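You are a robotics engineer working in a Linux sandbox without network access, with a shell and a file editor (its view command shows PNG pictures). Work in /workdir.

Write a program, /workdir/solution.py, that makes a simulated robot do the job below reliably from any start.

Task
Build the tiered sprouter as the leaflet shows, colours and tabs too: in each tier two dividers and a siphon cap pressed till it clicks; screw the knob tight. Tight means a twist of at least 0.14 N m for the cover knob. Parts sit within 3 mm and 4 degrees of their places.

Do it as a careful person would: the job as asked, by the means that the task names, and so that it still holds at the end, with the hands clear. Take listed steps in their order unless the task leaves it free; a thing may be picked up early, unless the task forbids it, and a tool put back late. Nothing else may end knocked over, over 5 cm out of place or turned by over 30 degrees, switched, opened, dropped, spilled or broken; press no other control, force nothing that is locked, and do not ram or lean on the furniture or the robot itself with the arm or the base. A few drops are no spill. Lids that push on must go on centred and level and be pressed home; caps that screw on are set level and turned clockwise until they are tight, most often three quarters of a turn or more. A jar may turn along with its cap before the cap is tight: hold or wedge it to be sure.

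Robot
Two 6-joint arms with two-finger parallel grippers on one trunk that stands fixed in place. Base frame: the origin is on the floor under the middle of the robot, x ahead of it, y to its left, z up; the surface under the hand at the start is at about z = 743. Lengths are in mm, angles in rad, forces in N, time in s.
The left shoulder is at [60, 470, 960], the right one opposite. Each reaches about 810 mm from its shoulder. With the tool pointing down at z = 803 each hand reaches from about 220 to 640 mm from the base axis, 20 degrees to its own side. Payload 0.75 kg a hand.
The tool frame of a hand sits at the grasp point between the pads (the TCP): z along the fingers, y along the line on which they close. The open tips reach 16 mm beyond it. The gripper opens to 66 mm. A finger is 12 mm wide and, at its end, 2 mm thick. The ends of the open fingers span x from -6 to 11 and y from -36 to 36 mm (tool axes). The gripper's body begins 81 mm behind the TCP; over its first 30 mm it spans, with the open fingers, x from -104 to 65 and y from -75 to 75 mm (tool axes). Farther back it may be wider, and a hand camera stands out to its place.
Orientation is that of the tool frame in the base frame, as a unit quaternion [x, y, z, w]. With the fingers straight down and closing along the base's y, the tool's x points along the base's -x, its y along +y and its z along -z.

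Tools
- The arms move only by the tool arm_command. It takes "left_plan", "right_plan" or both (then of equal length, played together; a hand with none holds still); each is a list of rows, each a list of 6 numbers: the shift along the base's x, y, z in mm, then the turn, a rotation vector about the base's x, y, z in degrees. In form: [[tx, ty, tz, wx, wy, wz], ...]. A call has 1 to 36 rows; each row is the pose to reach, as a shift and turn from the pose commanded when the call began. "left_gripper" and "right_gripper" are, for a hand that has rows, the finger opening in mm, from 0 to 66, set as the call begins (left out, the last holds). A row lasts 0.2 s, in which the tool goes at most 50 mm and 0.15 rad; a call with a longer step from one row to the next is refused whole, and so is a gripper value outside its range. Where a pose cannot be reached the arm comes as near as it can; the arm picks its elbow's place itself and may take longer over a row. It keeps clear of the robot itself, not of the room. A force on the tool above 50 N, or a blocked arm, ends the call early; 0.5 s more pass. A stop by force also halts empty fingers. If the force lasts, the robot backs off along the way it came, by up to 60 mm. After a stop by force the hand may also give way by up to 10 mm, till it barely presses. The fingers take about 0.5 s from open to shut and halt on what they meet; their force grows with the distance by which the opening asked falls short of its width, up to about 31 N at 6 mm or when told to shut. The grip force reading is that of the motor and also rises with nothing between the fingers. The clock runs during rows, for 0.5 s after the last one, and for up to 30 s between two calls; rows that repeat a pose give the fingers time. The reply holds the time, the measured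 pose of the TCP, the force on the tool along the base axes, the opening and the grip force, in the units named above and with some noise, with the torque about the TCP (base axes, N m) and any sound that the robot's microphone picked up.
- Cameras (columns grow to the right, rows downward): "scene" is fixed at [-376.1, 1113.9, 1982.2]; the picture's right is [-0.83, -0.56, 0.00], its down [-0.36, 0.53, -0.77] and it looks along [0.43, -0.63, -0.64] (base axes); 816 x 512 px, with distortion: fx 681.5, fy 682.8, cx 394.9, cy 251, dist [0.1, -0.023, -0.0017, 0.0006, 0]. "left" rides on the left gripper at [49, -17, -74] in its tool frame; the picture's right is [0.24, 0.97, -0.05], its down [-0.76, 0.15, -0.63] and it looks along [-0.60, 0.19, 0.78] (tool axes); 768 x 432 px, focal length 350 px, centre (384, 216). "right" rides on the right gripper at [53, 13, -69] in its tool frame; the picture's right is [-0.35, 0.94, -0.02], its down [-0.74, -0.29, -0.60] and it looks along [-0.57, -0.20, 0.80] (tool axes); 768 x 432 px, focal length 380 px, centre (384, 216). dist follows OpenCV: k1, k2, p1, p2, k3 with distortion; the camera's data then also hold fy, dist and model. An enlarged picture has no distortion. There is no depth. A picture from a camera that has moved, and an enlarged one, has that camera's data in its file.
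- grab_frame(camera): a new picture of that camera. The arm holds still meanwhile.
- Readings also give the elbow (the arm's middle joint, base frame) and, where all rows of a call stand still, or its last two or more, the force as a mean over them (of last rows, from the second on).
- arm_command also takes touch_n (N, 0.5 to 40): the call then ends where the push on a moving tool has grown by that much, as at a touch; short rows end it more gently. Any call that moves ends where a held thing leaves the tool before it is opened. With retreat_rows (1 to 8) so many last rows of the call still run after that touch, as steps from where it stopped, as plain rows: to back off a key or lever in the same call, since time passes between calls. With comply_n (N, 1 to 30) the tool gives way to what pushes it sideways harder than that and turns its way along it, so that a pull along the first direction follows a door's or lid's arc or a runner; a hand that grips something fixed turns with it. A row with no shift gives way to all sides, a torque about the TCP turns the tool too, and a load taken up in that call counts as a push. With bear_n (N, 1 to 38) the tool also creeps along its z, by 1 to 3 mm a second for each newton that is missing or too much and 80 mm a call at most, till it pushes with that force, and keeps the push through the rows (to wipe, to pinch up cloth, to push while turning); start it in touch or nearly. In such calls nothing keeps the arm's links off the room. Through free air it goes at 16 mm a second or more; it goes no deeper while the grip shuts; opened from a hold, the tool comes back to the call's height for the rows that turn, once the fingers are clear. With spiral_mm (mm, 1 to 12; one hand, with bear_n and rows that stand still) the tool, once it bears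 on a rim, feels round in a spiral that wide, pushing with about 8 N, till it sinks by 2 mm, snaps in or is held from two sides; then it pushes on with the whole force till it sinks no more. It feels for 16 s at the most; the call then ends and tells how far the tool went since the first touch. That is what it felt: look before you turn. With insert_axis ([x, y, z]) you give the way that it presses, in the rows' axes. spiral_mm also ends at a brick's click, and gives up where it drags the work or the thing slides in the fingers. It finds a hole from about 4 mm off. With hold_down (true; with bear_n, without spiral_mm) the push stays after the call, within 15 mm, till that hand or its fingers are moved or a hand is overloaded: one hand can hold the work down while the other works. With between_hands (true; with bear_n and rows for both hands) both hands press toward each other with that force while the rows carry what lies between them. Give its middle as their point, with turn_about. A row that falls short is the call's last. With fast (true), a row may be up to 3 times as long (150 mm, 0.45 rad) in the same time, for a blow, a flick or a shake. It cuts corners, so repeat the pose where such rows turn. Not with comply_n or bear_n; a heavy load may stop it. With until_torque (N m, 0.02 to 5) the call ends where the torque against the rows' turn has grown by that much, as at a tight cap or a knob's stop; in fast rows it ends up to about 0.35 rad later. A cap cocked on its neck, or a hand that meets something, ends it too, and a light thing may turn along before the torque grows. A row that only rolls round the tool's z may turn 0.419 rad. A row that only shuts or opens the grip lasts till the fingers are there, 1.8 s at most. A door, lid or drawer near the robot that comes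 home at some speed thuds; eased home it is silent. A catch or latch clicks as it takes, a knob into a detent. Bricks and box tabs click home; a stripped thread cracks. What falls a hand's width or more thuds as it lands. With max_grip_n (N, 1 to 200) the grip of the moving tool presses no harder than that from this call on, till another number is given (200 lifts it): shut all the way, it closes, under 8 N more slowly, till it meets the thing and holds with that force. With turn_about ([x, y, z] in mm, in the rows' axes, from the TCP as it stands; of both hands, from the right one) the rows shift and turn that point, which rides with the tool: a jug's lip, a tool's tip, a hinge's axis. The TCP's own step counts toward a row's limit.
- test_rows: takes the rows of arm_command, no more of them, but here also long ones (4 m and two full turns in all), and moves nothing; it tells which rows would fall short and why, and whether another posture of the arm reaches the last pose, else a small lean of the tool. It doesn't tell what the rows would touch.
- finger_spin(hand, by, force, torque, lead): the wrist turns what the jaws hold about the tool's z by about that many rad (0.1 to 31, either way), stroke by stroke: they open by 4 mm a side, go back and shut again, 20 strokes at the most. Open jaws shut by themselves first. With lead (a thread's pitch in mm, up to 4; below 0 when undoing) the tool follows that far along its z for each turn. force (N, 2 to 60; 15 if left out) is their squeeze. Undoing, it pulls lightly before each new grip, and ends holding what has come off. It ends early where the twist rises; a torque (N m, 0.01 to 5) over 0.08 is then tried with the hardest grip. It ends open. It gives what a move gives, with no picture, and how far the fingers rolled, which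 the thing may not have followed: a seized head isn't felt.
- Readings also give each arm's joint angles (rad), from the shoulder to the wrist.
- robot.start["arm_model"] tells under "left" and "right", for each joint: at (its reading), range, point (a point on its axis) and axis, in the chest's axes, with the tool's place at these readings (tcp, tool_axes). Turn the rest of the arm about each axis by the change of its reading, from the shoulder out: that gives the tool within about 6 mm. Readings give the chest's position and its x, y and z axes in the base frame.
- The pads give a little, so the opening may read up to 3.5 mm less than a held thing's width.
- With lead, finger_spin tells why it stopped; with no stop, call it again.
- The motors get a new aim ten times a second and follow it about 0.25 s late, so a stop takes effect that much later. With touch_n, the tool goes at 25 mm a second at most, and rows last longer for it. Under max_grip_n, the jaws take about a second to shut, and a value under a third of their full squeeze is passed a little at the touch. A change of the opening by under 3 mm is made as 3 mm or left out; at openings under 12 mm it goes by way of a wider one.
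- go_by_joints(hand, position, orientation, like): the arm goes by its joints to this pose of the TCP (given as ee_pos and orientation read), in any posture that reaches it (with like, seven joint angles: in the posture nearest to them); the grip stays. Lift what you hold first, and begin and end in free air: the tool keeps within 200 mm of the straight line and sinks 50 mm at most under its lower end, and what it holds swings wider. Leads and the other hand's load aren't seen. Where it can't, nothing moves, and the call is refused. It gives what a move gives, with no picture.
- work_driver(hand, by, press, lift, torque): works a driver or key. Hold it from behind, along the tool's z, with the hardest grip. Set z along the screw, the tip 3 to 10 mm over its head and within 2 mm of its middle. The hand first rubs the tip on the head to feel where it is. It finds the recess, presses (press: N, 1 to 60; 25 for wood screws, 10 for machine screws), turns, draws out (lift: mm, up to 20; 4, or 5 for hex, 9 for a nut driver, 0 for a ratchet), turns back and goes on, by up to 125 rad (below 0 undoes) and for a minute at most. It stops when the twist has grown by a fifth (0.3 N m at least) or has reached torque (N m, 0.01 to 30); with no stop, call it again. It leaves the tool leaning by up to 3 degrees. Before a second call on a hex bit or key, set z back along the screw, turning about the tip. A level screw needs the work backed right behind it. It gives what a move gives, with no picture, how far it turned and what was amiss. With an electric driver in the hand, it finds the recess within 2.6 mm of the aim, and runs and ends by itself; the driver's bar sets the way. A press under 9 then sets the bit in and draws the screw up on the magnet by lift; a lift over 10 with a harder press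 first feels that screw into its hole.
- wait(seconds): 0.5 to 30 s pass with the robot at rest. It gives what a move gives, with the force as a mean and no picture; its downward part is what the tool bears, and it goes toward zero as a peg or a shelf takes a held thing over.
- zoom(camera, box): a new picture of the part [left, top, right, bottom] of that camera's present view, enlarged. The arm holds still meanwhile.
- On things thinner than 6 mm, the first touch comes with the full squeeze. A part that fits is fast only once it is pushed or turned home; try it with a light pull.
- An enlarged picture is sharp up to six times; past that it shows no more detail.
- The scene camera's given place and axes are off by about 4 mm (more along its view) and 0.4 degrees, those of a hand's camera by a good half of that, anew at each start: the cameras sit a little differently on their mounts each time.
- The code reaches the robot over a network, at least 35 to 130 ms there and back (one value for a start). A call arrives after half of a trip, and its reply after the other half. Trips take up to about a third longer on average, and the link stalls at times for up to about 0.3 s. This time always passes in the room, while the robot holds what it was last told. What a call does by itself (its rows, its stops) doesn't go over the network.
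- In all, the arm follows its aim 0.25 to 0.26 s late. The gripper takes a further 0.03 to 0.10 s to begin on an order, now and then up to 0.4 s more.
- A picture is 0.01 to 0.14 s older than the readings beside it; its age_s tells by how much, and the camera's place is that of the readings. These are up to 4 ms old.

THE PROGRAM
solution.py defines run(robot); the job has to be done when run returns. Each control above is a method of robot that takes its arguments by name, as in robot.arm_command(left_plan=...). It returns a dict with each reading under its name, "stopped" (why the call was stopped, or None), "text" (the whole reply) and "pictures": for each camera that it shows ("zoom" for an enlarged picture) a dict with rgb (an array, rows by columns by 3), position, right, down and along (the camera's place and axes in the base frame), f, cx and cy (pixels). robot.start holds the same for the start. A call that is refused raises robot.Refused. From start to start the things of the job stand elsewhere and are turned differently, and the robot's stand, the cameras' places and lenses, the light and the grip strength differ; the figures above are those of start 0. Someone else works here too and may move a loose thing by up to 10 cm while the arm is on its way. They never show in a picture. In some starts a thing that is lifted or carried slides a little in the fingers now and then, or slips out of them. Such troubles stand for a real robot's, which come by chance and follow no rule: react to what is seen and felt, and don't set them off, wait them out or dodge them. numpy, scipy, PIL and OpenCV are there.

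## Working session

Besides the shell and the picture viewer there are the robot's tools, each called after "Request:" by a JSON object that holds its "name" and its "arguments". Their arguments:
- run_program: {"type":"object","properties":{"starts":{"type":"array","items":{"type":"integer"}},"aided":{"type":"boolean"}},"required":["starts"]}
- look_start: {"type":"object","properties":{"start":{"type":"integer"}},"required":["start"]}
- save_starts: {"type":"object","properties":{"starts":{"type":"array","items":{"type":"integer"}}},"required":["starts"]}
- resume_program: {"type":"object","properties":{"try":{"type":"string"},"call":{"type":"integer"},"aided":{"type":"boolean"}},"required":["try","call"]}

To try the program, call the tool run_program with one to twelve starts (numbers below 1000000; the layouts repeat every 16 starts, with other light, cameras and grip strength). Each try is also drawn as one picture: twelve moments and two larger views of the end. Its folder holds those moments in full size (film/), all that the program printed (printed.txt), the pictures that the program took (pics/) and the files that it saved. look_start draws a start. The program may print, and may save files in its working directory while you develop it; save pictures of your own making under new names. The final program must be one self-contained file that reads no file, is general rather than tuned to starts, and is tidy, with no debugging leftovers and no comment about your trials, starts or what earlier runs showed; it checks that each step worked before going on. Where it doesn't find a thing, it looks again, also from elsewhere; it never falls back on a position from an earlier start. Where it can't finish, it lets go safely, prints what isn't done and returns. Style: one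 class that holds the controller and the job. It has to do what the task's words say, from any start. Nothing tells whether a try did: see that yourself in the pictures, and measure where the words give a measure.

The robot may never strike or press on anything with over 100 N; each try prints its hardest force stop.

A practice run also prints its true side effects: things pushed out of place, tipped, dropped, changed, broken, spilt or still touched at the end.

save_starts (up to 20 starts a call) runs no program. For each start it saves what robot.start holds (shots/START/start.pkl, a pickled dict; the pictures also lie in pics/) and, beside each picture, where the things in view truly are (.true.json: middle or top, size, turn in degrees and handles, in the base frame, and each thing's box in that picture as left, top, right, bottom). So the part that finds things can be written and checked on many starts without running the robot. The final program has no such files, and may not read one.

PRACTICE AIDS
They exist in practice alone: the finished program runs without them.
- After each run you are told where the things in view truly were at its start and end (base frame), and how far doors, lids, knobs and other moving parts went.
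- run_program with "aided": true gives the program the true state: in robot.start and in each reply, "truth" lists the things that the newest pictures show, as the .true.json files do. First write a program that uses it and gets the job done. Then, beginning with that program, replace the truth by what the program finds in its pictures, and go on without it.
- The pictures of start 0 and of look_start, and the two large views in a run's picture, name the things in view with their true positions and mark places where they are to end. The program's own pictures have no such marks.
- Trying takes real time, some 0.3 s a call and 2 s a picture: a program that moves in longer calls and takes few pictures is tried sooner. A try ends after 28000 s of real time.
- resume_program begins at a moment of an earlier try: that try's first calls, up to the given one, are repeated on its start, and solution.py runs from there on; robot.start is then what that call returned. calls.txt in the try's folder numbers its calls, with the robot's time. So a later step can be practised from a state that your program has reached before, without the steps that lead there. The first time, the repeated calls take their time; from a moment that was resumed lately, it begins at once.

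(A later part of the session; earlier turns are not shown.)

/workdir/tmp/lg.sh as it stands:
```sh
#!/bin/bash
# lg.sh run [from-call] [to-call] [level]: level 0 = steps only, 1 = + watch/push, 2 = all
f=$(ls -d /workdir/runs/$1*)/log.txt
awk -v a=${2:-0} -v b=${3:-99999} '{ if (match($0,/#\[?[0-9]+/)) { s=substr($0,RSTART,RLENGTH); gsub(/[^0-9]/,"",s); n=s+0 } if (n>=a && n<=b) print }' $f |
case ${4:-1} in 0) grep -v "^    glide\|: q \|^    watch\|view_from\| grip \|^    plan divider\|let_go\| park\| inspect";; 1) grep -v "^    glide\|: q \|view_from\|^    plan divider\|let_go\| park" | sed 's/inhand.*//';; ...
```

Request:
{"name": "run_program", "arguments": {"starts": [33,40,54,62,55,56,57,58,59,60,63,64], "aided": true}}

```text
start 33: the program ran to its end; ended at 1441 s after 927 calls; force stops 0; side effects: none; picture: runs/047_start33/film.png
truly, at the start (base frame, mm): sprouter base middle [415.0, -53.0, 753.0], turned 83.0 degrees; green tier middle [520.0, -262.0, 761.0], turned -85.0 degrees; bed divider middle [350.0, -413.0, 752.0], turned 71.0 degrees; bed divider middle [343.0, -463.0, 752.0], turned -95.0 degrees; yellow tier middle [370.0, -260.0, 761.0], turned 99.0 degrees; bed divider middle [350.0, -488.0, 752.0], turned 90.0 degrees; bed divider middle [493.0, -406.0, 752.0], turned 81.0 degrees; orange tier middle [365.0, 166.0, 760.0], turned 81.0 degrees; bed divider middle [526.0, -433.0, 752.0], turned 87.0 degrees; bed divider middle [523.0, -475.0, 752.0], turned 93.0 degrees; sprouter cover middle [507.0, 146.0, 755.0], turned -89.0 degrees; siphon cap middle [591.0, 253.0, 747.0], turned -144.0 degrees; siphon cap middle [563.0, 370.0, 739.0], turned -150.0 degrees; siphon cap middle [304.0, 371.0, 739.0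], turned 166.0 degrees; cover knob middle [420.0, 372.0, 749.0], turned -33.0 degrees; divider board middle [428.0, -344.0, 741.0], turned -90.0 degrees
truly, at the end (base frame, mm): sprouter base middle [332.0, -18.0, 753.0], turned 165.0 degrees; green tier middle [323.0, -16.0, 791.0], turned 165.0 degrees; yellow tier middle [341.0, -22.0, 827.0], turned -16.0 degrees; orange tier middle [322.0, -16.0, 864.0], turned 164.0 degrees; sprouter cover middle [332.0, -20.0, 896.0], turned 164.0 degrees; cover knob middle [332.0, -20.0, 912.0], turned -28.0 degrees; divider board middle [428.0, -344.0, 741.0], turned -90.0 degrees; siphon board middle [451.0, 210.0, 735.0], turned -99.0 degrees
The sprouter is built and its knob is tight.

start 40: the program ran to its end; ended at 1399 s after 939 calls; force stops 0; side effects: none; picture: runs/047_start40/film.png
truly, at the start (base frame, mm): sprouter base middle [509.0, 31.0, 763.0], turned 21.0 degrees; green tier middle [526.0, 322.0, 770.0], turned 98.0 degrees; bed divider middle [373.0, -322.0, 762.0], turned 94.0 degrees; bed divider middle [376.0, -358.0, 762.0], turned 109.0 degrees; yellow tier middle [516.0, -154.0, 771.0], turned 97.0 degrees; bed divider middle [366.0, -392.0, 762.0], turned 99.0 degrees; bed divider middle [495.0, -319.0, 762.0], turned -74.0 degrees; orange tier middle [362.0, -185.0, 771.0], turned 92.0 degrees; bed divider middle [510.0, -356.0, 762.0], turned 116.0 degrees; bed divider middle [513.0, -380.0, 762.0], turned 121.0 degrees; sprouter cover middle [393.0, 288.0, 765.0], turned 99.0 degrees; siphon cap middle [606.0, 294.0, 758.0], turned -28.0 degrees; siphon cap middle [616.0, 489.0, 750.0], turned -48.0 degrees; siphon cap middle [313.0, 307.0, 758.0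], turned 77.0 degrees; cover knob middle [314.0, 396.0, 759.0], turned 161.0 degrees; divider board middle [442.0, -249.0, 751.0], turned -86.0 degrees
truly, at the end (base frame, mm): sprouter base middle [376.0, 53.0, 763.0], turned -37.0 degrees; green tier middle [384.0, 48.0, 800.0], turned -38.0 degrees; yellow tier middle [370.0, 59.0, 835.0], turned 142.0 degrees; orange tier middle [384.0, 47.0, 870.0], turned -39.0 degrees; sprouter cover middle [377.0, 53.0, 901.0], turned 141.0 degrees; cover knob middle [377.0, 53.0, 916.0], turned 72.0 degrees; siphon board middle [446.0, 348.0, 745.0], turned -83.0 degrees; divider board middle [443.0, -248.0, 751.0], turned -86.0 degrees
The sprouter is built and its knob is tight.

start 54: the program ran to its end; ended at 1362 s after 891 calls; force stops 0; side effects: none; picture: runs/047_start54/film.png
truly, at the start (base frame, mm): sprouter base middle [445.0, -31.0, 763.0], turned -75.0 degrees; green tier middle [582.0, -211.0, 771.0], turned 104.0 degrees; bed divider middle [427.0, -395.0, 762.0], turned 116.0 degrees; bed divider middle [447.0, -422.0, 762.0], turned 99.0 degrees; yellow tier middle [333.0, 130.0, 770.0], turned -67.0 degrees; bed divider middle [438.0, -465.0, 762.0], turned -60.0 degrees; bed divider middle [606.0, -340.0, 762.0], turned -67.0 degrees; orange tier middle [466.0, 209.0, 770.0], turned 114.0 degrees; bed divider middle [601.0, -399.0, 762.0], turned 99.0 degrees; bed divider middle [623.0, -426.0, 762.0], turned 100.0 degrees; sprouter cover middle [433.0, -246.0, 766.0], turned 90.0 degrees; siphon cap middle [464.0, 350.0, 757.0], turned -88.0 degrees; siphon cap middle [459.0, 415.0, 757.0], turned -12.0 degrees; siphon cap middle [301.0, 397.0, 749.0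], turned -22.0 degrees; cover knob middle [330.0, 362.0, 759.0], turned -147.0 degrees; siphon board middle [383.0, 234.0, 745.0], turned -72.0 degrees
truly, at the end (base frame, mm): sprouter base middle [344.0, -38.0, 763.0], turned -166.0 degrees; green tier middle [336.0, -41.0, 801.0], turned -167.0 degrees; yellow tier middle [355.0, -35.0, 838.0], turned 13.0 degrees; orange tier middle [336.0, -40.0, 874.0], turned -167.0 degrees; sprouter cover middle [345.0, -39.0, 906.0], turned -167.0 degrees; cover knob middle [345.0, -39.0, 922.0], turned -102.0 degrees; siphon board middle [388.0, 257.0, 745.0], turned -76.0 degrees; divider board middle [508.0, -304.0, 751.0], turned -81.0 degrees
The sprouter is built and its knob is tight.

start 62: the program ran to its end; ended at 1346 s after 911 calls; force stops 1, the hardest at 65 N; side effects: none; picture: runs/047_start62/film.png
truly, at the start (base frame, mm): sprouter base middle [373.0, 69.0, 757.0], turned -57.0 degrees; green tier middle [274.0, 279.0, 764.0], turned 100.0 degrees; bed divider middle [400.0, -259.0, 756.0], turned -78.0 degrees; bed divider middle [406.0, -328.0, 756.0], turned 93.0 degrees; yellow tier middle [533.0, -153.0, 764.0], turned -85.0 degrees; bed divider middle [416.0, -350.0, 756.0], turned 98.0 degrees; bed divider middle [567.0, -251.0, 756.0], turned 98.0 degrees; orange tier middle [394.0, -150.0, 764.0], turned 101.0 degrees; bed divider middle [561.0, -289.0, 756.0], turned 99.0 degrees; bed divider middle [559.0, -311.0, 756.0], turned 97.0 degrees; sprouter cover middle [428.0, 306.0, 759.0], turned -35.0 degrees; siphon cap middle [453.0, 484.0, 752.0], turned -28.0 degrees; siphon cap middle [329.0, 477.0, 752.0], turned 158.0 degrees; siphon cap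 middle [235.0, 412.0, 752.0], turned -103.0 degrees; cover knob middle [235.0, 475.0, 753.0], turned 96.0 degrees; divider board middle [468.0, -211.0, 746.0], turned -82.0 degrees
truly, at the end (base frame, mm): sprouter base middle [334.0, 50.0, 757.0], turned -35.0 degrees; green tier middle [341.0, 45.0, 791.0], turned -35.0 degrees; yellow tier middle [327.0, 55.0, 824.0], turned 144.0 degrees; orange tier middle [342.0, 45.0, 857.0], turned -37.0 degrees; sprouter cover middle [334.0, 50.0, 886.0], turned -37.0 degrees; cover knob middle [334.0, 50.0, 900.0], turned 138.0 degrees; siphon board middle [341.0, 349.0, 740.0], turned -80.0 degrees; divider board middle [468.0, -211.0, 746.0], turned -82.0 degrees
The sprouter is built and its knob is tight.

start 55: the program ran to its end; ended at 1322 s after 934 calls; force stops 0; side effects: none; picture: runs/047_start55/film.png
truly, at the start (base frame, mm): sprouter base middle [520.0, -28.0, 764.0], turned 52.0 degrees; green tier middle [540.0, -303.0, 771.0], turned -90.0 degrees; bed divider middle [365.0, -421.0, 763.0], turned 101.0 degrees; bed divider middle [371.0, -464.0, 763.0], turned 97.0 degrees; yellow tier middle [377.0, -291.0, 771.0], turned 82.0 degrees; bed divider middle [371.0, -499.0, 763.0], turned 97.0 degrees; bed divider middle [529.0, -409.0, 763.0], turned 93.0 degrees; orange tier middle [626.0, 177.0, 772.0], turned 93.0 degrees; bed divider middle [544.0, -455.0, 763.0], turned 86.0 degrees; bed divider middle [524.0, -500.0, 763.0], turned -73.0 degrees; sprouter cover middle [476.0, 174.0, 767.0], turned -80.0 degrees; siphon cap middle [718.0, 301.0, 751.0], turned 46.0 degrees; siphon cap middle [611.0, 362.0, 760.0], turned -66.0 degrees; siphon cap middle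 [447.0, 307.0, 760.0], turned -99.0 degrees; cover knob middle [400.0, 420.0, 753.0], turned 76.0 degrees; divider board middle [462.0, -359.0, 753.0], turned -94.0 degrees
truly, at the end (base frame, mm): sprouter base middle [396.0, -43.0, 764.0], turned 79.0 degrees; green tier middle [397.0, -34.0, 800.0], turned 79.0 degrees; yellow tier middle [393.0, -53.0, 834.0], turned -102.0 degrees; orange tier middle [397.0, -35.0, 868.0], turned 78.0 degrees; sprouter cover middle [394.0, -44.0, 898.0], turned -102.0 degrees; cover knob middle [394.0, -44.0, 913.0], turned -99.0 degrees; divider board middle [462.0, -359.0, 753.0], turned -94.0 degrees; siphon board middle [538.0, 243.0, 747.0], turned -89.0 degrees
The sprouter is built and its knob is tight.

start 56: the program ran to its end; ended at 985 s after 590 calls; force stops 0; side effects: none; picture: runs/047_start56/film.png
truly, at the start (base frame, mm): sprouter base middle [509.0, 31.0, 763.0], turned 21.0 degrees; green tier middle [526.0, 322.0, 770.0], turned 98.0 degrees; bed divider middle [373.0, -322.0, 762.0], turned 94.0 degrees; bed divider middle [376.0, -358.0, 762.0], turned 109.0 degrees; yellow tier middle [516.0, -154.0, 771.0], turned 97.0 degrees; bed divider middle [366.0, -392.0, 762.0], turned 99.0 degrees; bed divider middle [495.0, -319.0, 762.0], turned -74.0 degrees; orange tier middle [362.0, -185.0, 771.0], turned 92.0 degrees; bed divider middle [510.0, -356.0, 762.0], turned 116.0 degrees; bed divider middle [513.0, -380.0, 762.0], turned 121.0 degrees; sprouter cover middle [393.0, 288.0, 765.0], turned 99.0 degrees; siphon cap middle [606.0, 294.0, 758.0], turned -28.0 degrees; siphon cap middle [616.0, 489.0, 750.0], turned -48.0 degrees; siphon cap middle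 [313.0, 307.0, 758.0], turned 77.0 degrees; cover knob middle [314.0, 396.0, 759.0], turned 161.0 degrees; divider board middle [442.0, -249.0, 751.0], turned -86.0 degrees
truly, at the end (base frame, mm): sprouter base middle [374.0, 54.0, 763.0], turned -31.0 degrees; green tier middle [382.0, 49.0, 800.0], turned -31.0 degrees; bed divider middle [376.0, -358.0, 762.0], turned 109.0 degrees; yellow tier middle [366.0, 60.0, 835.0], turned 149.0 degrees; bed divider middle [456.0, -276.0, 752.0], turned -120.0 degrees; orange tier middle [382.0, 51.0, 870.0], turned -31.0 degrees; sprouter cover middle [393.0, 288.0, 765.0], turned 99.0 degrees; siphon cap middle [616.0, 489.0, 750.0], turned -48.0 degrees; cover knob middle [315.0, 396.0, 759.0], turned 161.0 degrees; siphon board middle [446.0, 348.0, 745.0], turned -83.0 degrees; divider board middle [442.0, -249.0, 751.0], turned -86.0 degrees
Stopped: the divider 3 cannot be reached. Not fitted: cover, divider 2, divider 3, siphon cap 3, knob.

start 57: the program ran to its end; ended at 966 s after 635 calls; force stops 0; side effects: none; picture: runs/047_start57/film.png
truly, at the start (base frame, mm): sprouter base middle [386.0, 9.0, 762.0], turned 64.0 degrees; green tier middle [491.0, 258.0, 769.0], turned 108.0 degrees; bed divider middle [411.0, -346.0, 761.0], turned 98.0 degrees; bed divider middle [430.0, -373.0, 761.0], turned 108.0 degrees; yellow tier middle [402.0, -201.0, 769.0], turned 101.0 degrees; bed divider middle [405.0, -419.0, 761.0], turned -58.0 degrees; bed divider middle [549.0, -302.0, 761.0], turned 88.0 degrees; orange tier middle [342.0, 240.0, 769.0], turned -81.0 degrees; bed divider middle [562.0, -347.0, 761.0], turned 92.0 degrees; bed divider middle [555.0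, -387.0, 761.0], turned -92.0 degrees; sprouter cover middle [533.0, -167.0, 765.0], turned 97.0 degrees; siphon cap middle [587.0, 399.0, 749.0], turned -65.0 degrees; siphon cap middle [500.0, 407.0, 756.0], turned -51.0 degrees; cover knob middle [310.0, 389.0, 758.0], turned -14.0 degrees; divider board middle [476.0, -269.0, 750.0], turned -82.0 degrees; siphon board middle [423.0, 289.0, 744.0], turned -85.0 degrees
truly, at the end (base frame, mm): sprouter base middle [353.0, 27.0, 762.0], turned -16.0 degrees; green tier middle [361.0, 25.0, 798.0], turned -17.0 degrees; yellow tier middle [343.0, 31.0, 833.0], turned 163.0 degrees; bed divider middle [278.0, -118.0, 753.0], turned -180.0 degrees; orange tier middle [361.0, 27.0, 869.0], turned -17.0 degrees; bed divider middle [328.0, 37.0, 869.0], turned 163.0 degrees; sprouter cover middle [533.0, -167.0, 765.0], turned 97.0 degrees; cover knob middle [310.0, 389.0, 758.0], turned -14.0 degrees; siphon board middle [423.0, 289.0, 744.0], turned -85.0 degrees; divider board middle [476.0, -269.0, 750.0], turned -82.0 degrees
Stopped: the divider could not be fitted. Not fitted: cover, divider 5, siphon cap 3, knob.

start 58: the program ran to its end; ended at 1302 s after 858 calls; force stops 0; side effects: none; picture: runs/047_start58/film.png
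truly, at the start (base frame, mm): sprouter base middle [360.0, -60.0, 763.0], turned -111.0 degrees; green tier middle [413.0, 170.0, 769.0], turned -99.0 degrees; bed divider middle [303.0, -415.0, 762.0], turned 84.0 degrees; bed divider middle [299.0, -451.0, 762.0], turned 84.0 degrees; yellow tier middle [549.0, 137.0, 769.0], turned -104.0 degrees; bed divider middle [299.0, -492.0, 762.0], turned 66.0 degrees; bed divider middle [472.0, -419.0, 762.0], turned 86.0 degrees; orange tier middle [454.0, -289.0, 770.0], turned -102.0 degrees; bed divider middle [467.0, -459.0, 762.0], turned 88.0 degrees; bed divider middle [433.0, -483.0, 762.0], turned 81.0 degrees; sprouter cover middle [316.0, -280.0, 765.0], turned 84.0 degrees; siphon cap middle [668.0, 230.0, 749.0], turned -24.0 degrees; siphon cap middle [590.0, 326.0, 757.0], turned -75.0 degrees; siphon cap middle [412.0, 349.0, 757.0], turned -152.0 degrees; cover knob middle [384.0, 337.0, 759.0], turned -55.0 degrees; divider board middle [384.0, -355.0, 751.0], turned -96.0 degrees
truly, at the end (base frame, mm): sprouter base middle [346.0, -20.0, 763.0], turned -105.0 degrees; green tier middle [344.0, -28.0, 799.0], turned -105.0 degrees; yellow tier middle [348.0, -10.0, 834.0], turned 74.0 degrees; bed divider middle [339.0, -42.0, 869.0], turned 74.0 degrees; orange tier middle [344.0, -27.0, 869.0], turned -106.0 degrees; bed divider middle [353.0, 6.0, 869.0], turned 74.0 degrees; sprouter cover middle [347.0, -19.0, 900.0], turned 74.0 degrees; siphon cap middle [332.0, -68.0, 869.0], turned -12.0 degrees; cover knob middle [347.0, -19.0, 915.0], turned 109.0 degrees; divider board middle [384.0, -355.0, 751.0], turned -96.0 degrees; siphon board middle [491.0, 207.0, 745.0], turned -100.0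 degrees
The sprouter is built and its knob is tight.

start 59: the program ran to its end; ended at 1230 s after 761 calls; force stops 0; side effects: none; picture: runs/047_start59/film.png
truly, at the start (base frame, mm): sprouter base middle [401.0, 53.0, 765.0], turned 72.0 degrees; green tier middle [484.0, 267.0, 773.0], turned -90.0 degrees; bed divider middle [334.0, -354.0, 764.0], turned 78.0 degrees; bed divider middle [357.0, -405.0, 764.0], turned -110.0 degrees; yellow tier middle [501.0, -263.0, 772.0], turned -81.0 degrees; bed divider middle [357.0, -438.0, 764.0], turned 89.0 degrees; bed divider middle [497.0, -372.0, 764.0], turned 103.0 degrees; orange tier middle [373.0, -263.0, 772.0], turned -83.0 degrees; bed divider middle [475.0, -417.0, 764.0], turned 108.0 degrees; bed divider middle [516.0, -433.0, 764.0], turned 96.0 degrees; sprouter cover middle [345.0, 266.0, 768.0], turned 89.0 degrees; siphon cap middle [609.0, 308.0, 753.0], turned -32.0 degrees; siphon cap middle [485.0, 447.0, 761.0], turned -102.0 degrees; siphon cap middle [352.0, 424.0, 761.0], turned -85.0 degrees; cover knob middle [292.0, 391.0, 763.0], turned 69.0 degrees; divider board middle [428.0, -309.0, 754.0], turned -91.0 degrees
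truly, at the end (base frame, mm): sprouter base middle [341.0, 42.0, 765.0], turned 152.0 degrees; green tier middle [334.0, 45.0, 799.0], turned 152.0 degrees; yellow tier middle [349.0, 37.0, 832.0], turned -28.0 degrees; orange tier middle [334.0, 45.0, 865.0], turned 152.0 degrees; sprouter cover middle [341.0, 42.0, 893.0], turned 152.0 degrees; cover knob middle [292.0, 391.0, 763.0], turned 69.0 degrees; siphon board middle [411.0, 328.0, 749.0], turned -89.0 degrees; divider board middle [428.0, -309.0, 754.0], turned -91.0 degrees
Stopped: the knob could not be fitted. Not fitted: knob.

start 60: the program ran to its end; ended at 1641 s after 1035 calls; force stops 0; side effects: none; picture: runs/047_start60/film.png
truly, at the start (base frame, mm): sprouter base middle [478.0, 6.0, 753.0], turned 100.0 degrees; green tier middle [414.0, -240.0, 760.0], turned 100.0 degrees; bed divider middle [428.0, -355.0, 752.0], turned 91.0 degrees; bed divider middle [439.0, -376.0, 752.0], turned 94.0 degrees; yellow tier middle [553.0, 231.0, 760.0], turned -99.0 degrees; bed divider middle [419.0, -423.0, 752.0], turned 111.0 degrees; bed divider middle [560.0, -330.0, 752.0], turned 53.0 degrees; orange tier middle [577.0, -219.0, 760.0], turned -87.0 degrees; bed divider middle [568.0, -387.0, 752.0], turned 91.0 degrees; bed divider middle [576.0, -421.0, 752.0], turned 105.0 degrees; sprouter cover middle [401.0, 249.0, 756.0], turned 83.0 degrees; siphon cap middle [611.0, 341.0, 749.0], turned -109.0 degrees; siphon cap middle [549.0, 397.0, 749.0], turned 47.0 degrees; siphon cap middle [442.0, 343.0, 749.0], turned 142.0 degrees; cover knob middle [371.0, 358.0, 750.0], turned -126.0 degrees; divider board middle [497.0, -291.0, 742.0], turned -89.0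 degrees
truly, at the end (base frame, mm): sprouter base middle [409.0, 67.0, 753.0], turned 159.0 degrees; green tier middle [401.0, 69.0, 787.0], turned 159.0 degrees; yellow tier middle [417.0, 63.0, 820.0], turned -22.0 degrees; orange tier middle [401.0, 69.0, 853.0], turned 157.0 degrees; sprouter cover middle [409.0, 66.0, 881.0], turned -23.0 degrees; cover knob middle [409.0, 66.0, 896.0], turned 102.0 degrees; divider board middle [497.0, -291.0, 742.0], turned -89.0 degrees; siphon board middle [486.0, 283.0, 737.0], turned -96.0 degrees
The sprouter is built and its knob is tight.

start 63: the program ran to its end; ended at 1305 s after 834 calls; force stops 0; side effects: none; picture: runs/047_start63/film.png
truly, at the start (base frame, mm): sprouter base middle [430.0, -25.0, 766.0], turned -44.0 degrees; green tier middle [340.0, 199.0, 774.0], turned -80.0 degrees; bed divider middle [388.0, -421.0, 765.0], turned 101.0 degrees; bed divider middle [389.0, -445.0, 765.0], turned -84.0 degrees; yellow tier middle [481.0, 247.0, 774.0], turned 114.0 degrees; bed divider middle [402.0, -478.0, 765.0], turned 107.0 degrees; bed divider middle [533.0, -394.0, 765.0], turned 96.0 degrees; orange tier middle [527.0, -264.0, 773.0], turned -92.0 degrees; bed divider middle [536.0, -430.0, 765.0], turned -68.0 degrees; bed divider middle [540.0, -466.0, 765.0], turned 96.0 degrees; sprouter cover middle [371.0, -274.0, 769.0], turned -172.0 degrees; siphon cap middle [565.0, 361.0, 753.0], turned -102.0 degrees; siphon cap middle [482.0, 416.0, 761.0], turned 174.0 degrees; siphon cap middle [383.0, 354.0, 761.0], turned 83.0 degrees; cover knob middle [257.0, 341.0, 763.0], turned -51.0 degrees; siphon board middle [404.0, 257.0, 749.0], turned -75.0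 degrees
truly, at the end (base frame, mm): sprouter base middle [318.0, -6.0, 766.0], turned 0.0 degrees; green tier middle [327.0, -5.0, 802.0], turned -1.0 degrees; yellow tier middle [309.0, -5.0, 837.0], turned 179.0 degrees; orange tier middle [327.0, -5.0, 872.0], turned -2.0 degrees; sprouter cover middle [318.0, -5.0, 903.0], turned 177.0 degrees; cover knob middle [318.0, -5.0, 918.0], turned -149.0 degrees; divider board middle [452.0, -334.0, 754.0], turned -84.0 degrees; siphon board middle [408.0, 257.0, 749.0], turned -75.0 degrees
The sprouter is built and its knob is tight.

start 64: the program ran to its end; ended at 1315 s after 840 calls; force stops 0; side effects: none; picture: runs/047_start64/film.png
truly, at the start (base frame, mm): sprouter base middle [462.0, 69.0, 765.0], turned 125.0 degrees; green tier middle [489.0, 279.0, 772.0], turned 101.0 degrees; bed divider middle [414.0, -337.0, 764.0], turned 106.0 degrees; bed divider middle [419.0, -367.0, 764.0], turned 97.0 degrees; yellow tier middle [376.0, -219.0, 772.0], turned 115.0 degrees; bed divider middle [417.0, -414.0, 764.0], turned 99.0 degrees; bed divider middle [555.0, -330.0, 764.0], turned 99.0 degrees; orange tier middle [534.0, -190.0, 772.0], turned -73.0 degrees; bed divider middle [554.0, -377.0, 764.0], turned 105.0 degrees; bed divider middle [570.0, -402.0, 764.0], turned 101.0 degrees; sprouter cover middle [358.0, 253.0, 767.0], turned -78.0 degrees; siphon cap middle [483.0, 399.0, 760.0], turned -14.0 degrees; siphon cap middle [481.0, 463.0, 760.0], turned 129.0 degrees; siphon cap middle [340.0, 431.0, 760.0], turned -74.0 degrees; cover knob middle [285.0, 352.0, 761.0], turned -162.0 degrees; divider board middle [467.0, -269.0, 753.0], turned -81.0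 degrees
truly, at the end (base frame, mm): sprouter base middle [346.0, 34.0, 765.0], turned 137.0 degrees; green tier middle [339.0, 40.0, 800.0], turned 137.0 degrees; yellow tier middle [353.0, 27.0, 834.0], turned -44.0 degrees; orange tier middle [340.0, 40.0, 868.0], turned 135.0 degrees; sprouter cover middle [346.0, 34.0, 897.0], turned -45.0 degrees; cover knob middle [346.0, 34.0, 913.0], turned -177.0 degrees; siphon board middle [414.0, 315.0, 748.0], turned -79.0 degrees; divider board middle [467.0, -269.0, 753.0], turned -81.0 degrees
The sprouter is built and its knob is tight.
```

```bash
cd /workdir; python3 tmp/su.py 047 | cut -c1-520
```

```text
047/33 46 BpsL? |82 Tp:.~ |113 Dp:.:.~ |153 Dp:.:.~ |195 Crpsrpsp:.~ |268 Tp:. |305 Dp:.~:. |347 Dp:.:. |385 Crpsrpsp:.~ |454 Tp:. |490 Dp:.:. |529 Dp:.~:. |573 Crpsrpsp:.~ |641 Vp:. |675 Kp:.k.k.kooooooot END 927 1440.8
047/40 52 Bp!!!s |87 Tp:. |116 Dp:.:.~ |158 Dp:.~:.~ |202 Crpsrpsp:. |272 TpL?p:. |320 Dp:.:. |361 Dp:.:.~ |404 Crpsrpsp:. |468 Tp:. |502 Drpsp:.:. |558 Drpsp:.~:. |620 Crpsrpsp:.~ |692 Vp:.~ |725 Kp:.koooooootot END 939 1398.7
047/54 48 BpsL? |88 Tp:. |119 Dp:.:. |156 Dp:.:. |196 Crpsp:. |250 TpL?p:.~~.~ |301 Dp:.:.~ |339 Dp:.:.~ |378 Crpsrpsp:. |445 TpL?p:. |491 Dp:.:.~ |533 Dp:.~:. |577 Crpsrps!p:. |645 Vp:.~ |680 Kp:.kooooooot END 891 1361.9
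047/55 44 Bps |76 TLr?p:. |133 Dp:.:. |174 Dp:.:. |211 Crpsp:. |265 Tp:. |299 Dp:.:. |336 Dp:.:. |381 CrpL?rpsrpsp:.~ |451 Tp:.~ |490 Dp:.:. |529 Dp:.:. |569 CrpL?rpsrpsp!:.~ |642 Vp:.~ |678 Kp:.kooooooot END 934 1322.1
047/56 68 Bp!s |100 Tp:. |127 Dp:.~:.~ |168 Dp:.~:.~ |212 CLrps?rpsp:.~ |292 Tp:. |320 Dp:.:.~ |360 Dp:.~:. |402 Crpsrpsp:. |465 Tp:.~ |499 DrpsL?L?pr GIVEUP the divider 3 cannot be reachedsL END 590 984.8
047/57 42 Bps |74 Tp:. |108 Dp:.~:.~ |158 Dp:.~:. |205 Crpsp:. |258 Tp:. |290 Dp:.~:. |334 Dp:.:. |371 Crpsrpsp:.~ |436 Tp:. |466 Dp:.~:. |505 DpsXp!sXp!sXp!sXp!sX GIVEUP the divider could not be fitted END 635 965.5
047/58 54 Bps |86 Tp:.~ |118 Dp:.:. |160 Dp:.:. |197 CrpL?rpsp:.~ |258 Tp:. |291 Dp:.:. |333 Dp:.:. |375 Crpsrpsp:.~ |437 T!p:. |465 Dp:.~:. |510 Dp:.:. |544 Crpsrpsp:. |605 Vp#L?p:. |649 Kp:.k.kooooooot END 858 1301.8
047/59 48 BpL?p!!s |94 Tp:. |126 Dp:.:. |166 Dp:.:.~ |207 Crpsp:.~ |259 Tp:. |291 Dp:.:.~ |336 Dp:.:. |377 Crpsp:. |420 Tp:. |454 Dp:.:. |492 Dp:.~:. |540 CrpsL?p:. |589 Vp:. |621 KLr?Lr?Lr?Lr?Lr?Lr?Lr?Lr?Lr?Lr?Lr?Lr?Lr?Lr GIVEUP the knob could not be fitted END 761 1230.2
047/60 42 Bp!!!s |75 Tp:. |104 Dp:.:. |147 Dp:.~:. |188 Crpsp:.~ |242 Tp:. |271 Dp:.:.~ |312 Dp:.:. |356 Crpsp:. |402 Tp:.~ |441 Dp:.:. |477 Dp:.:.~~.sLX?L?prpsLr?L?prpsp!:.:. |742 Crpsrpsp:. |809 Vp:.~ |841 Kp:.koooooot END 1035 1641.0
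047/62 56 Bps |85 Tp:.~~. |132 Dp:.:. |172 Dp:.:. |213 Crpsp:.P |285 Tp:. |317 Dp:.:. |360 Dp:.:. |408 Crpsrpsp:. |471 Tp:. |498 Dp:.:. |546 Dp:.:.~ |588 Crpsrpsp:.P# |677 Vp:. |713 Kp:.kooooooot END 911 1346.0
047/63 42 Bp!!!s |75 Tp:.~ |111 Dp:.:. |151 Dp:.:. |190 Crpsp:.~ |251 Tp:. |282 Dp:.~:. |322 Dp:.~:. |363 Crpsp:.~ |407 Tp:. |439 Dp:.:.~ |478 Dp:.:.~ |520 Crpsrpsp:. |585 Vp:. |612 Kp:.koooooooot END 834 1305.2
047/64 44 Bp!s |79 Tp:.~ |113 Dp:.:.~ |154 Dp:.~:. |197 Crpsp:.~ |253 Tp:. |286 Dp:.:.~ |328 Dp:.:.~ |369 Crpsp:. |416 Tp!:.~ |451 Dp:.:.~ |498 Dp:.:.~ |537 Crpsrpsp:. |607 Vp:. |639 Kp:.kooooooot END 840 1314.8
```

```bash
cd /workdir && W=190 tmp/lg.sh 047_start56 495 590 1 | head -90; echo ------; W=190 tmp/lg.sh 047_start57 503 560 1 | head -70
```

```text
    #495 grip ((22.08164146052233),) w 22.3 N 0.2 F [2.4 5.  0.6]
    #497 grip (66.0,) w 66.0 N 0.1 F [ 3.1  5.2 -0.4]
    watch True off [ 0.2 -0.3 -0.1] [0.2 0.2 0.2] 
#499 t=783 add . orange tier [-24.0, 0.0, 8.0]
#499 t=783 restage ['divider 2', 'divider 3']
#499 t=783 pick .
    #506 grip (0,) w 3.0 N 33.0 F [ 0.9 -1.2  4.2]
#507 t=796 set_down . [460.0, -256.0, 749.0]
    #513 grip ((17.136680885434078),) w 17.0 N 0.0 F [-1.   0.5 -0.5]
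    #515 grip (66.0,) w 66.0 N 0.1 F [ 2.4  1.4 -3.2]
#516 t=810 lose divider 3
  #516 set_down FAILED
#516 t=810 search ['divider 3'] .
  #560 search FAILED
#560 t=916 raise_divider divider 3
#560 t=916 lose fallen divider
#560 t=916 search ['fallen divider'] .
#562 t=920 inspect fallen divider
    mark fallen divider 0.0 1.0 flip 
    mark fallen divider 1.0 2.0  
    plan fallen divider: right cost 14.3 tilts 1 45 w 24.8 goal [340. -60. 860.] lean 45 yaw 150 cpu 0.1
    plan fallen divider None
#566 t=933 pick .
    #574 grip (0,) w 23.7 N 33.3 F [-0.8 -0.2  2.5]
#578 t=957 restage ['divider 3']
GIVEUP the divider 3 cannot be reached
#578 t=957 put_back left
#578 t=957 put_back right
#578 t=957 set_down . [465.0, -267.0, 749.0]
    #585 grip ((36.80863090259369),) w 36.8 N 0.1 F [-0.1 -0.3  0.7]
    #587 grip (66.0,) w 65.8 N 0.0 F [ 0.8  0.8 -3.8]
#588 t=978 lose fallen divider
  #588 set_down FAILED
END 590 984.8 cpu 121.232434075
------
    #503 grip (66.0,) w 66.0 N 0.0 F [-0.1  0.3 -4.3]
    watch True off [ 0.1  0.8 -0. ] [ 0.1 -0.4  0. ] 
#505 t=754 add . orange tier [24.0, 0.0, 8.0]
#507 t=762 pick .
    #517 grip (0,) w 3.1 N 21.9 F [-3.2 -2.   0. ]
#518 t=777 seat . 1
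    watch False off [ 0.4  0.2 56.6] [ 0.2 -0.2 -0.1] 
#524 t=787 put_back right
#524 t=787 set_down . [280.0, -104.0, 741.0]
    #530 grip ((17.120934937739058),) w 17.2 N 0.0 F [-0.9 -2.6  0.8]
    #532 grip (66.0,) w 66.0 N 0.1 F [-0.7 -0.1 -3.8]
  #533 seat FAILED
#535 t=805 pick .
    #543 grip (0,) w 3.1 N 21.7 F [-3.1 -3.8  1.1]
#544 t=819 seat . 1.4
    !! lag [ -2. -37.  -6.  -1.   1.  -1.] [3.  4.5 2.4]
    watch False off [ 2.   2.2 79.4] [ 2.3 -0.8 -0.1] 
#550 t=828 put_back right
#550 t=828 set_down . [276.0, -116.0, 741.0]
    #556 grip ((17.120994553317537),) w 17.2 N 0.1 F [-0.3 -0.3  0.9]
    #558 grip (66.0,) w 65.6 N 0.2 F [-0.8  0.7 -3.8]
  #559 seat FAILED
```

```bash
cd /workdir && W=190 tmp/lg.sh 047_start59 619 645 2 | head -70; cat dev/dbg.py | head -150
```

```text
    #619 grip (66.0,) w 66.0 N 0.1 F [ 5.2 -9.1  1. ]
  #[620, 621] rl cover: q 0.98 sc 0.99 sh 0.95 su 1 at [339.  38. 891.] err [-2.1 -3.6 -1.8] yaw -0.4 tilt 0.4/0
  #[620, 621] rl orange tier: q 0.85 sc 0.22 sh 0.12 su 1 at [332.  43. 862.] err [-2.3 -2.1 -2.7] yaw -0.4 tilt 0.4/0
    watch True off [0.2 0.1 0.5] [-0.3 -0.2 -0.1] inhand [ 0.2  0.2 -0.1  0.3 -0.7 -0.1]
#621 t=937 add ['knob'] cover [0.0, 0.0, 21.0]
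#621 t=937 inspect knob
#621 t=937 view_from left [291.13, 388.89, 758.92] 170 62 -0.34
#623 t=941 view_from left [291.13, 388.89, 758.92] 170 62 0.56
#625 t=945 view_from left [291.13, 388.89, 758.92] 170 62 -1.24
  #[627] l knob: q 0.03 sc 0.05 sh 0.83 su 1 at [283. 409. 759.] err [-9.1 18.2 -4.3] tilt 11.5/0
  #[627] l knob: q 0.13 sc 0.20 sh 0.71 su 2 at [280. 413. 762.] err [-11.8  21.9  -1. ] tilt 95.8/0
  #[627] l knob: q 0.28 sc 0.43 sh 0.72 su 8 at [279. 412. 764.] err [-12.7  21.3   1.4] tilt 93.3/0
#627 t=949 view_from right [291.13, 388.89, 758.92] 170 62 1.31
  #627 view_from FAILED
#627 t=949 view_from left [291.13, 388.89, 758.92] 170 62 1.46
  #[629] l knob: q 0.21 sc 0.25 sh 0.74 su 2 at [286. 364. 759.] err [ -5.6 -27.   -3.6] tilt 17.1/0
  #[629] l knob: q 0.30 sc 0.49 sh 0.85 su 1 at [281. 364. 767.] err [-10.5 -26.5   4.1] tilt 88.3/0
  #[629] l knob: q 0.29 sc 0.46 sh 0.84 su 3 at [277. 365. 765.] err [-15.1 -25.9   1.7] tilt 92.0/0
#629 t=955 view_from right [291.13, 388.89, 758.92] 170 62 2.21
  #629 view_from FAILED
#629 t=955 lose knob
  #629 inspect FAILED
#629 t=955 restage []
#629 t=955 search ['knob'] .
#629 t=955 view_from left [291.13, 388.89, 749.82] 330 68
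  #[631] l knob: q 1.00 sc 1.00 sh 1.00 su 0 at [291. 390. 758.] err [-1.  -1.1 -5.3] tilt 2.0/0
  #[631] l knob: q 0.96 sc 0.97 sh 1.00 su 7 at [290. 389. 760.] err [-1.8 -2.1 -2.5] tilt 124.0/0
  #[631] l knob: q 1.00 sc 1.00 sh 1.00 su 0 at [291. 390. 759.] err [-1.  -1.1 -3.6] tilt 178.6/0
#631 t=958 inspect knob
#631 t=958 view_from left [290.98, 389.93, 757.68] 170 62 -0.33
#633 t=962 view_from left [290.98, 389.93, 757.68] 170 62 0.57
#635 t=965 view_from left [290.98, 389.93, 757.68] 170 62 -1.23
  #[637] l knob: q 0.10 sc 0.17 sh 0.78 su 1 at [280. 412. 761.] err [-11.6  21.3  -1.6] tilt 91.0/0
  #[637] l knob: q 0.28 sc 0.44 sh 0.78 su 7 at [279. 413. 767.] err [-12.6  22.1   4.2] tilt 92.4/0
#637 t=970 view_from right [290.98, 389.93, 757.68] 170 62 1.31
  #637 view_from FAILED
#637 t=970 view_from left [290.98, 389.93, 757.68] 170 62 1.47
  #[639] l knob: q 0.22 sc 0.26 sh 0.72 su 2 at [286. 364. 759.] err [ -5.8 -26.7  -3.6] tilt 17.8/0
  #[639] l knob: q 0.26 sc 0.44 sh 0.96 su 1 at [281. 367. 762.] err [-10.8 -23.6  -1. ] tilt 89.0/0
  #[639] l knob: q 0.29 sc 0.45 sh 0.87 su 3 at [277. 367. 763.] err [-15.1 -24.2   0.1] tilt 91.9/0
#639 t=976 view_from right [290.98, 389.93, 757.68] 170 62 2.21
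  #639 view_from FAILED
#639 t=976 lose knob
  #639 inspect FAILED
#639 t=976 restage []
#639 t=976 search ['knob'] .
#639 t=976 view_from left [290.98, 389.93, 749.82] 330 68
  #[641] l knob: q 1.00 sc 1.00 sh 1.00 su 0 at [291. 390. 758.] err [-1.  -1.1 -4.8] tilt 2.7/0
  #[641] l knob: q 0.96 sc 0.97 sh 1.00 su 10 at [290. 388. 763.] err [-2.1 -2.7 -0.1] tilt 127.9/0
  #[641] l knob: q 1.00 sc 1.00 sh 1.00 su 0 at [291. 390. 760.] err [-1.  -1.  -3.4] tilt 178.8/0
#641 t=978 inspect knob
#641 t=978 view_from left [291.01, 390.0, 759.6] 170 62 -0.33
#643 t=983 view_from left [291.01, 390.0, 759.6] 170 62 0.57
#645 t=986 view_from left [291.01, 390.0, 759.6] 170 62 -1.23


# ======================================================== development only
import os, pickle, time, sys, traceback, copy
np.set_printoptions(precision=1, suppress=True, linewidth=200)
LOG = None
def log(*a):
    global LOG
    if LOG is None: LOG = open('log.txt', 'w') if not os.environ.get('OFFLINE') else sys.stdout
    print(*a, file=LOG, flush=True)
class Tap:
    def __init__(s, robot, n=0): s.r = robot; s.start = robot.start; s.Refused = robot.Refused; s.n = n; s.truth = robot.start.get('truth'); s.clock = 0
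    def __getattr__(s, name):
        def call(**kw):
            if s.clock > 2500: raise TimeoutError('dev time limit')
            out = getattr(s.r, name)(**kw); s.n += 1; s.clock = out.get('clock', s.clock)
            open('texts.txt', 'a').write(f"#{s.n} {name} { {k: np.round(v, 2).tolist() if isinstance(v, list) else v for k, v in kw.items()} }\n" + ('' if out['pictures'] else ' | '.join(l for l in out['text'].split('\n') if not l.startswith(('chest', 'truth'))) + '\n'))
            if s.n >= getattr(Tap, 'limit', 1e9): raise TimeoutError('call limit')
            if out.get('truth') and out['pictures']:
                new = out['truth']; many = ('bed divider', 'siphon cap')
                s.truth = new + [t for t in (s.truth or []) if not any(u['name'] == t['name'] and (t['name'] not in many or norm(np.subtract(u['centre'], t['centre'])) < 6) for u in new)]
            extra = [l for l in out['text'].split('\n') if not l.startswith(('clock', 'left_', 'right_', 'left joints', 'right joints', 'chest', 'truth', 'stopped'))] if not out['pictures'] else []
            if out.get('stopped') or extra: log(f'  #{s.n} {name}:', out.get('stopped'), ' | '.join(extra)[:400])
            return out
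        return call
def overlay(b, sights, im=None):
    for s in sights:
        if not hasattr(s.view, 'im'): s.view.im = np.ascontiguousarray((255 * np.clip(s.view.rgb[..., ::-1] / 255, 0, 1) ** .8).astype('u1'))
        s.view.pose = b.pose(s.view.arm.camera)
        for p, w in zip(project(s.view, apply(b.placing(s.thing), s.points))[0], s.weights):
            cv2.circle(s.view.im, tuple(np.clip(p * 16, -9e4, 9e4).astype(int).tolist()), 14, (255, 80, 0) if w > .5 else (255, 0, 255), -1, cv2.LINE_AA, 4)
        cv2.imwrite(f'ov/{s.view.n:04d}.jpg', s.view.im)
TRUE = {'base': ('sprouter base', (0, -.9, 21)), 'cover': ('sprouter cover', (0, 0, 15.5)), 'knob': ('cover knob', (0, 0, 9.5)), 'divider': ('bed divider', (0, 0, 12)), 'siphon': ('siphon cap', (0, 0, 10)), 'fallen': ('bed divider', (0, 0, 2))}
class Dbg(Builder):
    def dump(s, name, **more):
        d = {k: v for k, v in s.__dict__.items() if k not in ('robot', 'reply')}
        if name.isdigit(): d.update(album=[], ground_votes=s.ground_votes.astype('f2'))
        pickle.dump((d, more), open(f'snap/{name}.pkl', 'wb'))
    def look(s, arm, *a, **k):
        v = Builder.look(s, arm, *a, **k); v.n = s.robot.n
        s.dump(f'{v.n:04d}', arm=arm.name, f=v.f, centre=v.centre, truth=s.robot.truth)
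        return v
    def off(s, thing):
        name, c = TRUE.get(thing.name.split()[0], (thing.name, (9, 0, 20)))
        p = apply(s.placing(thing), c); T = [t for t in (s.robot.truth or []) if t['name'] == name]
        if not T: return f'at {p}'
        t = min(T, key=lambda t: norm(p - t['centre'])); M = s.pose(thing); per = 360 if thing.model in (TIER, BASE) else 180
        dy = (np.degrees(np.arctan2(M[1, 0], M[0, 0])) - t['yaw'] + per / 2) % per - per / 2
        return f"at {p.round()} err {p - t['centre']}" + (f' yaw {dy:.1f}' if thing.model.twins is not None else '') + f" tilt {np.degrees(lean(M)):.1f}/{t.get('tilt')}"
    def fit(s, thing, views, *a):
        t0 = time.process_time(); r = Builder.fit(s, thing, views, *a)
        if r.sights and os.path.isdir('ov'): overlay(s, r.sights)
        if thing.sized or r.quality < .6:
            line = (f'  #{[v.n for v in views]} {"".join(v.arm.name[0] for v in views)} {thing.name}: q {r.quality:.2f} sc {r.score:.2f} sh {r.share:.2f} su {r.surprise:.0f} ' + (s.off(thing) if thing.sized else ''))
            if getattr(s, 'hush', None) is None: log(line)
            else: s.hush.append(((r.quality + r.score) / 2 - r.surprise / 200, line))
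        return r
    def check_mark(s, thing, view):
        was, home = thing.votes, thing.home; Builder.check_mark(s, thing, view)
        if was != thing.votes and (was < 1.3 or thing.votes < was or home is not thing.home): log('    mark', thing.name, round(was, 2), round(thing.votes, 2), 'flip' * (home is not thing.home), 'DISSENT' * bool(was and (thing.votes < was or home is not thing.home)))
    def plan(s, thing, goals, *a, **k):
        t0 = time.process_time(); m = Builder.plan(s, thing, goals, *a, **k)
        if m: log(f'    plan {thing.name}: {m.arm.name} cost {m.cost:.1f} tilts {180 - np.degrees(lean(s.pose(thing) @ m.take)):.0f} {180 - np.degrees(lean(m.goal @ m.grip)):.0f} w {m.width:.1f} goal {m.goal[:3, 3].round()} lean {np.degrees(lean(m.goal)):.0f} yaw {np.degrees(np.arctan2(m.goal[1, 0], m.goal[0, 0])):.0f} cpu {time.process_time() - t0:.1f}')
        else: log('    plan', thing.name, None)
        return m
    def glide(s, arm, pose, *a, **k):
        n = s.robot.n; r = Builder.glide(s, arm, pose, *a, **k); m = change_between(pose, s.pose(arm))
        log(f'    glide x{s.robot.n - n} off {m[:3]} {np.degrees(m[3:])} F {arm.force} w {arm.width}')
        return r
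    def follow(s, arm, waypoints, *a, **k):
        before = [arm.joints.copy(), arm.aim.copy(), np.array(waypoints[-1]) - ([arm.joints, *waypoints][-2])]; r = Builder.follow(s, arm, waypoints, *a, **k)
        open('moves.txt', 'a').write(' '.join(map(str, np.r_[arm is s.left, k.get('free', True) and r, bool(arm.held) and arm.held.model.radius, (a or [1])[0], np.ravel(before), waypoints[-1], arm.aim, arm.joints, arm.force].round(6))) + '\n')
        if abs(arm.joints - waypoints[-1]).max() > .03: log('    !! lag', ((arm.joints - waypoints[-1]) * 1e3).round(), arm.force)
        return r
    def bear(s, arm, push, *a):
        p = s.pose(arm); r = Builder.bear(s, arm, push, *a); R = turn(Z, arm.joints[0])[:3, :3]
        log(f'    #{s.robot.n} bear {push:.0f}: moved {(s.pose(arm) - p)[:3, 3] @ R} z {s.level(arm):.1f} F {arm.force @ R} w {arm.width} tilt {180 - np.degrees(lean(p)):.0f}', s.reply.get('heard') or '')
        return r
    def stir(s, arm, radius, *a):
        p = s.pose(arm); h = s.misfit(arm.move).height; r = Builder.stir(s, arm, radius, *a); R = turn(Z, arm.joints[0])[:3, :3]
        log(f'    #{s.robot.n} stir {radius}: moved {(s.pose(arm) - p)[:3, 3] @ R} h {h:.1f} -> {s.misfit(arm.move).height:.1f} off {(s.pose(arm.held) - s.over(arm.move))[:2, 3] @ R[:2, :2]} F {arm.force @ R}')
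        return r
    def is_past(s, move, gate):
        m = s.misfit(move); R = turn(Z, move.arm.joints[0])[:2, :2]; o = (s.pose(move.thing) - s.over(move))[:2, 3] @ R; r = Builder.is_past(s, move, gate)
        log(f'    #{s.robot.n} past {gate} {r}: h {m.height:.1f} top {m.top:.1f} -> {s.misfit(move).top:.1f} off {o} -> {(s.pose(move.thing) - s.over(move))[:2, 3] @ R}')
        return r
    def route(s, *a):
        r = Builder.route(s, *a)
        if r.lack > 25: log(f'    route lack {r.lack:.0f} hindered {r.hindered}')
        return r
    def track_held(s, thing, views, *a):
        s.hush = []; r = Builder.track_held(s, thing, views, *a); lines = s.hush; s.hush = None
        for l in lines[:1]: log(l[1])
        if len(lines) > 1: log('  searched' + max(lines[1:])[1])
        return r
    def grip(s, arm, *a, **k):
        r = Builder.grip(s, arm, *a, **k); log(f'    #{s.robot.n} grip {a} w {arm.width} N {s.reply[arm.name + "_grasp_force"]} F {arm.force}')
        return r
    def watch(s, move, *a):
        r = Builder.watch(s, move, *a); m = change_between(move.place, inv(s.pose(move.support)) @ s.pose(move.thing))
        log(f'    watch {r} off {m[:3]} {np.degrees(m[3:])} inhand {s.state[move.thing.at] * np.repeat([1, 57.3], 3)}')
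        return r
    def roll(s, arm, a):
        r = Builder.roll(s, arm, a)
        if r > .08 or a > 1: log(f'    #{s.robot.n} roll {a:.2f} q5 {arm.joints[5]:.2f} T {r} F {arm.force} z {s.pose(arm)[2, 3]:.1f}', s.reply.get('heard') or '')
        return r
    def watch_knob(s, move):
        r = Builder.watch_knob(s, move); T = {t['name']: t for t in s.robot.truth or []}
        log(f'    watch_knob {r} h {s.misfit(move).height:.1f} shear {s.shear()[:2]} tool off {(s.pose(move.arm) - s.over(move) @ move.grip)[:3, 3]}', np.subtract(T['sprouter base']['centre'], T['sprouter cover']['centre'])[:2] + .9 * s.pose(s.base)[:2, 1] if T else '')
        return r
    def report(s):
        log('   size', s.size(), 'table', s.level(s.table), 'board', s.level(s.board))
        for t in s.known(): log('   =', t.name, t.checked, s.off(t), 'axis yaw', round(np.degrees(np.arctan2(*s.pose(t)[1::-1, 2]))) if t.model.twins is None else '')
        log('   unknown', [t.name for t in s.parts if not t.known])
def traced(name, snap=False):
    f = getattr(Builder, name, None)
    if f is None: return
    def g(s, *a, **k):
        brief = lambda v: v if isinstance(v, bool) else v.name if hasattr(v, 'name') else [brief(w) for w in v] if isinstance(v, list) and len(v) < 4 else v[:3, 3].round().tolist() if np.ndim(v) == 2 and np.shape(v) == (4, 4) else np.round(v, 2).tolist() if isinstance(v, (int, float, tuple)) or (isinstance(v, np.ndarray) and v.size < 4) else v if isinstance(v, str) else '.'
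        n = s.robot.n; log(f'#{n} t={s.robot.clock:.0f} cpu={time.process_time():.0f} {name}', *[brief(v) for v in a])
        if snap: s.dump(f'{name}_{n:04d}', args=a)
        r = f(s, *a, **k)
        if isinstance(r, (bool, np.bool_)) and not r: log(f'  #{s.robot.n} {name} FAILED')
        return r
    setattr(Dbg, name, g)
def restore(path, robot=None):
    d, more = pickle.load(open(path, 'rb')); b = Dbg.__new__(Dbg); b.sounds = ''; b.__dict__.update(d); b.robot = robot or Record(n=0, clock=0, truth=more.get('truth'))
    for t in b.parts: t.model = {'base': BASE, 'cover': COVER, 'knob': KNOB, 'divider': DIVIDER, 'siphon': CAP}.get(t.name.split()[0], TIER)
    for t in b.parts: t.doubted = getattr(t, 'doubted', False); t.missed = getattr(t, 'missed', 0); t.votes = getattr(t, 'votes', 0.); t.fumbles = getattr(t, 'fumbles', 0)
    if not hasattr(b, 'fallen'): b.fallen = b.part('fallen divider', FALLEN, 'white')
    b.fallen.model = FALLEN
    for a in b.arms:
        a.parked = getattr(a, 'parked', False); a.adrift = getattr(a, 'adrift', False)
        for k, f in a.fingers.items(): f.model = FINGERS[k]
    return b, more
_print = print
def print(*a, **k):
    _print(*a, **k)
    if not k and a and str(a[0]).startswith('Stopped'): log('GIVEUP', a[0].split('. Not')[0][9:])
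def run(robot):
    os.makedirs('ov', exist_ok=True); os.makedirs('snap', exist_ok=True); cv2.setNumThreads(1)
    if RESUME:
        b, more = restore(RESUME, Tap(robot, int(RESUME[-8:-4]))); b.read(robot.start); globals()['args'] = more.get('args')
    else: b = Dbg(Tap(robot))
    try: exec(MAIN, {**globals(), "b": b})
    except Exception: log(traceback.format_exc()); print(traceback.format_exc()[-150:])
    b.dump(f'end_{b.robot.n:04d}'); log('END', b.robot.n, b.robot.clock, 'cpu', time.process_time())
for n in 'search inspect view_from park pick set_down line_up press let_go lose approach knob_caught put_back'.split(): traced(n)
for n in 'survey place_base add seat thread screw stroke tighten restage raise_divider'.split(): traced(n, True)
```

```bash
cd /workdir && ls runs/047_start59/pics | sed -n '1,3p'; ls runs/047_start59/pics | grep -E "^(623|625|627|629|631)"; cat tmp/vw.py | head -30; ls runs/047_start59/ov | awk -F. '$1>=620 && $1<=632'; ls runs/047_start57/ov | awk -F. '$1>=515 && $1<=552' | tr '\n' ' '; ls runs/047_start56/ov | awk -F. '$1>=499 && $1<=520' | tr '\n' ' '
```

```text
000_left.json
000_left.png
000_right.json
627_left.json
627_left.png
629_zoom.json
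629_zoom.png
import os,glob,sys,pickle,re; os.environ['OFFLINE']='1'
from sol import *
import sol
_c={}
def calls(d):
    if d not in _c:
        S=sorted(int(f[-8:-4]) for f in glob.glob(d+'/snap/[0-9]*.pkl')); P=sorted((f for f in glob.glob(d+'/pics/*.png') if not f.split('/')[-1].startswith('000_')),key=lambda f:int(f.split('/')[-1].split('_')[0]))
        assert len(S)==len(P),(len(S),len(P)); _c[d]=dict(zip(S,P))
    return _c[d]
def view(b,d,n):
    m=pickle.load(open(f'{d}/snap/{n:04d}.pkl','rb'))[1]; arm=b.left if m['arm']=='left' else b.right
    rgb=cv2.GaussianBlur(cv2.imread(calls(d)[n])[...,::-1].astype('f4'),(0,0),.7)*arm.gains
    return Record(arm=arm,rgb=rgb,f=m['f'],centre=m['centre'],size=rgb.shape[1::-1],n=n,pose=b.pose(arm.camera))
0620.jpg
0621.jpg
0627.jpg
0629.jpg
0631.jpg
0519.jpg 0521.jpg 0522.jpg 0526.jpg 0533.jpg 0537.jpg 0540.jpg 0545.jpg 0547.jpg 0548.jpg 0552.jpg 0499.jpg 0501.jpg 0504.jpg 0509.jpg 0516.jpg 0518.jpg 
```

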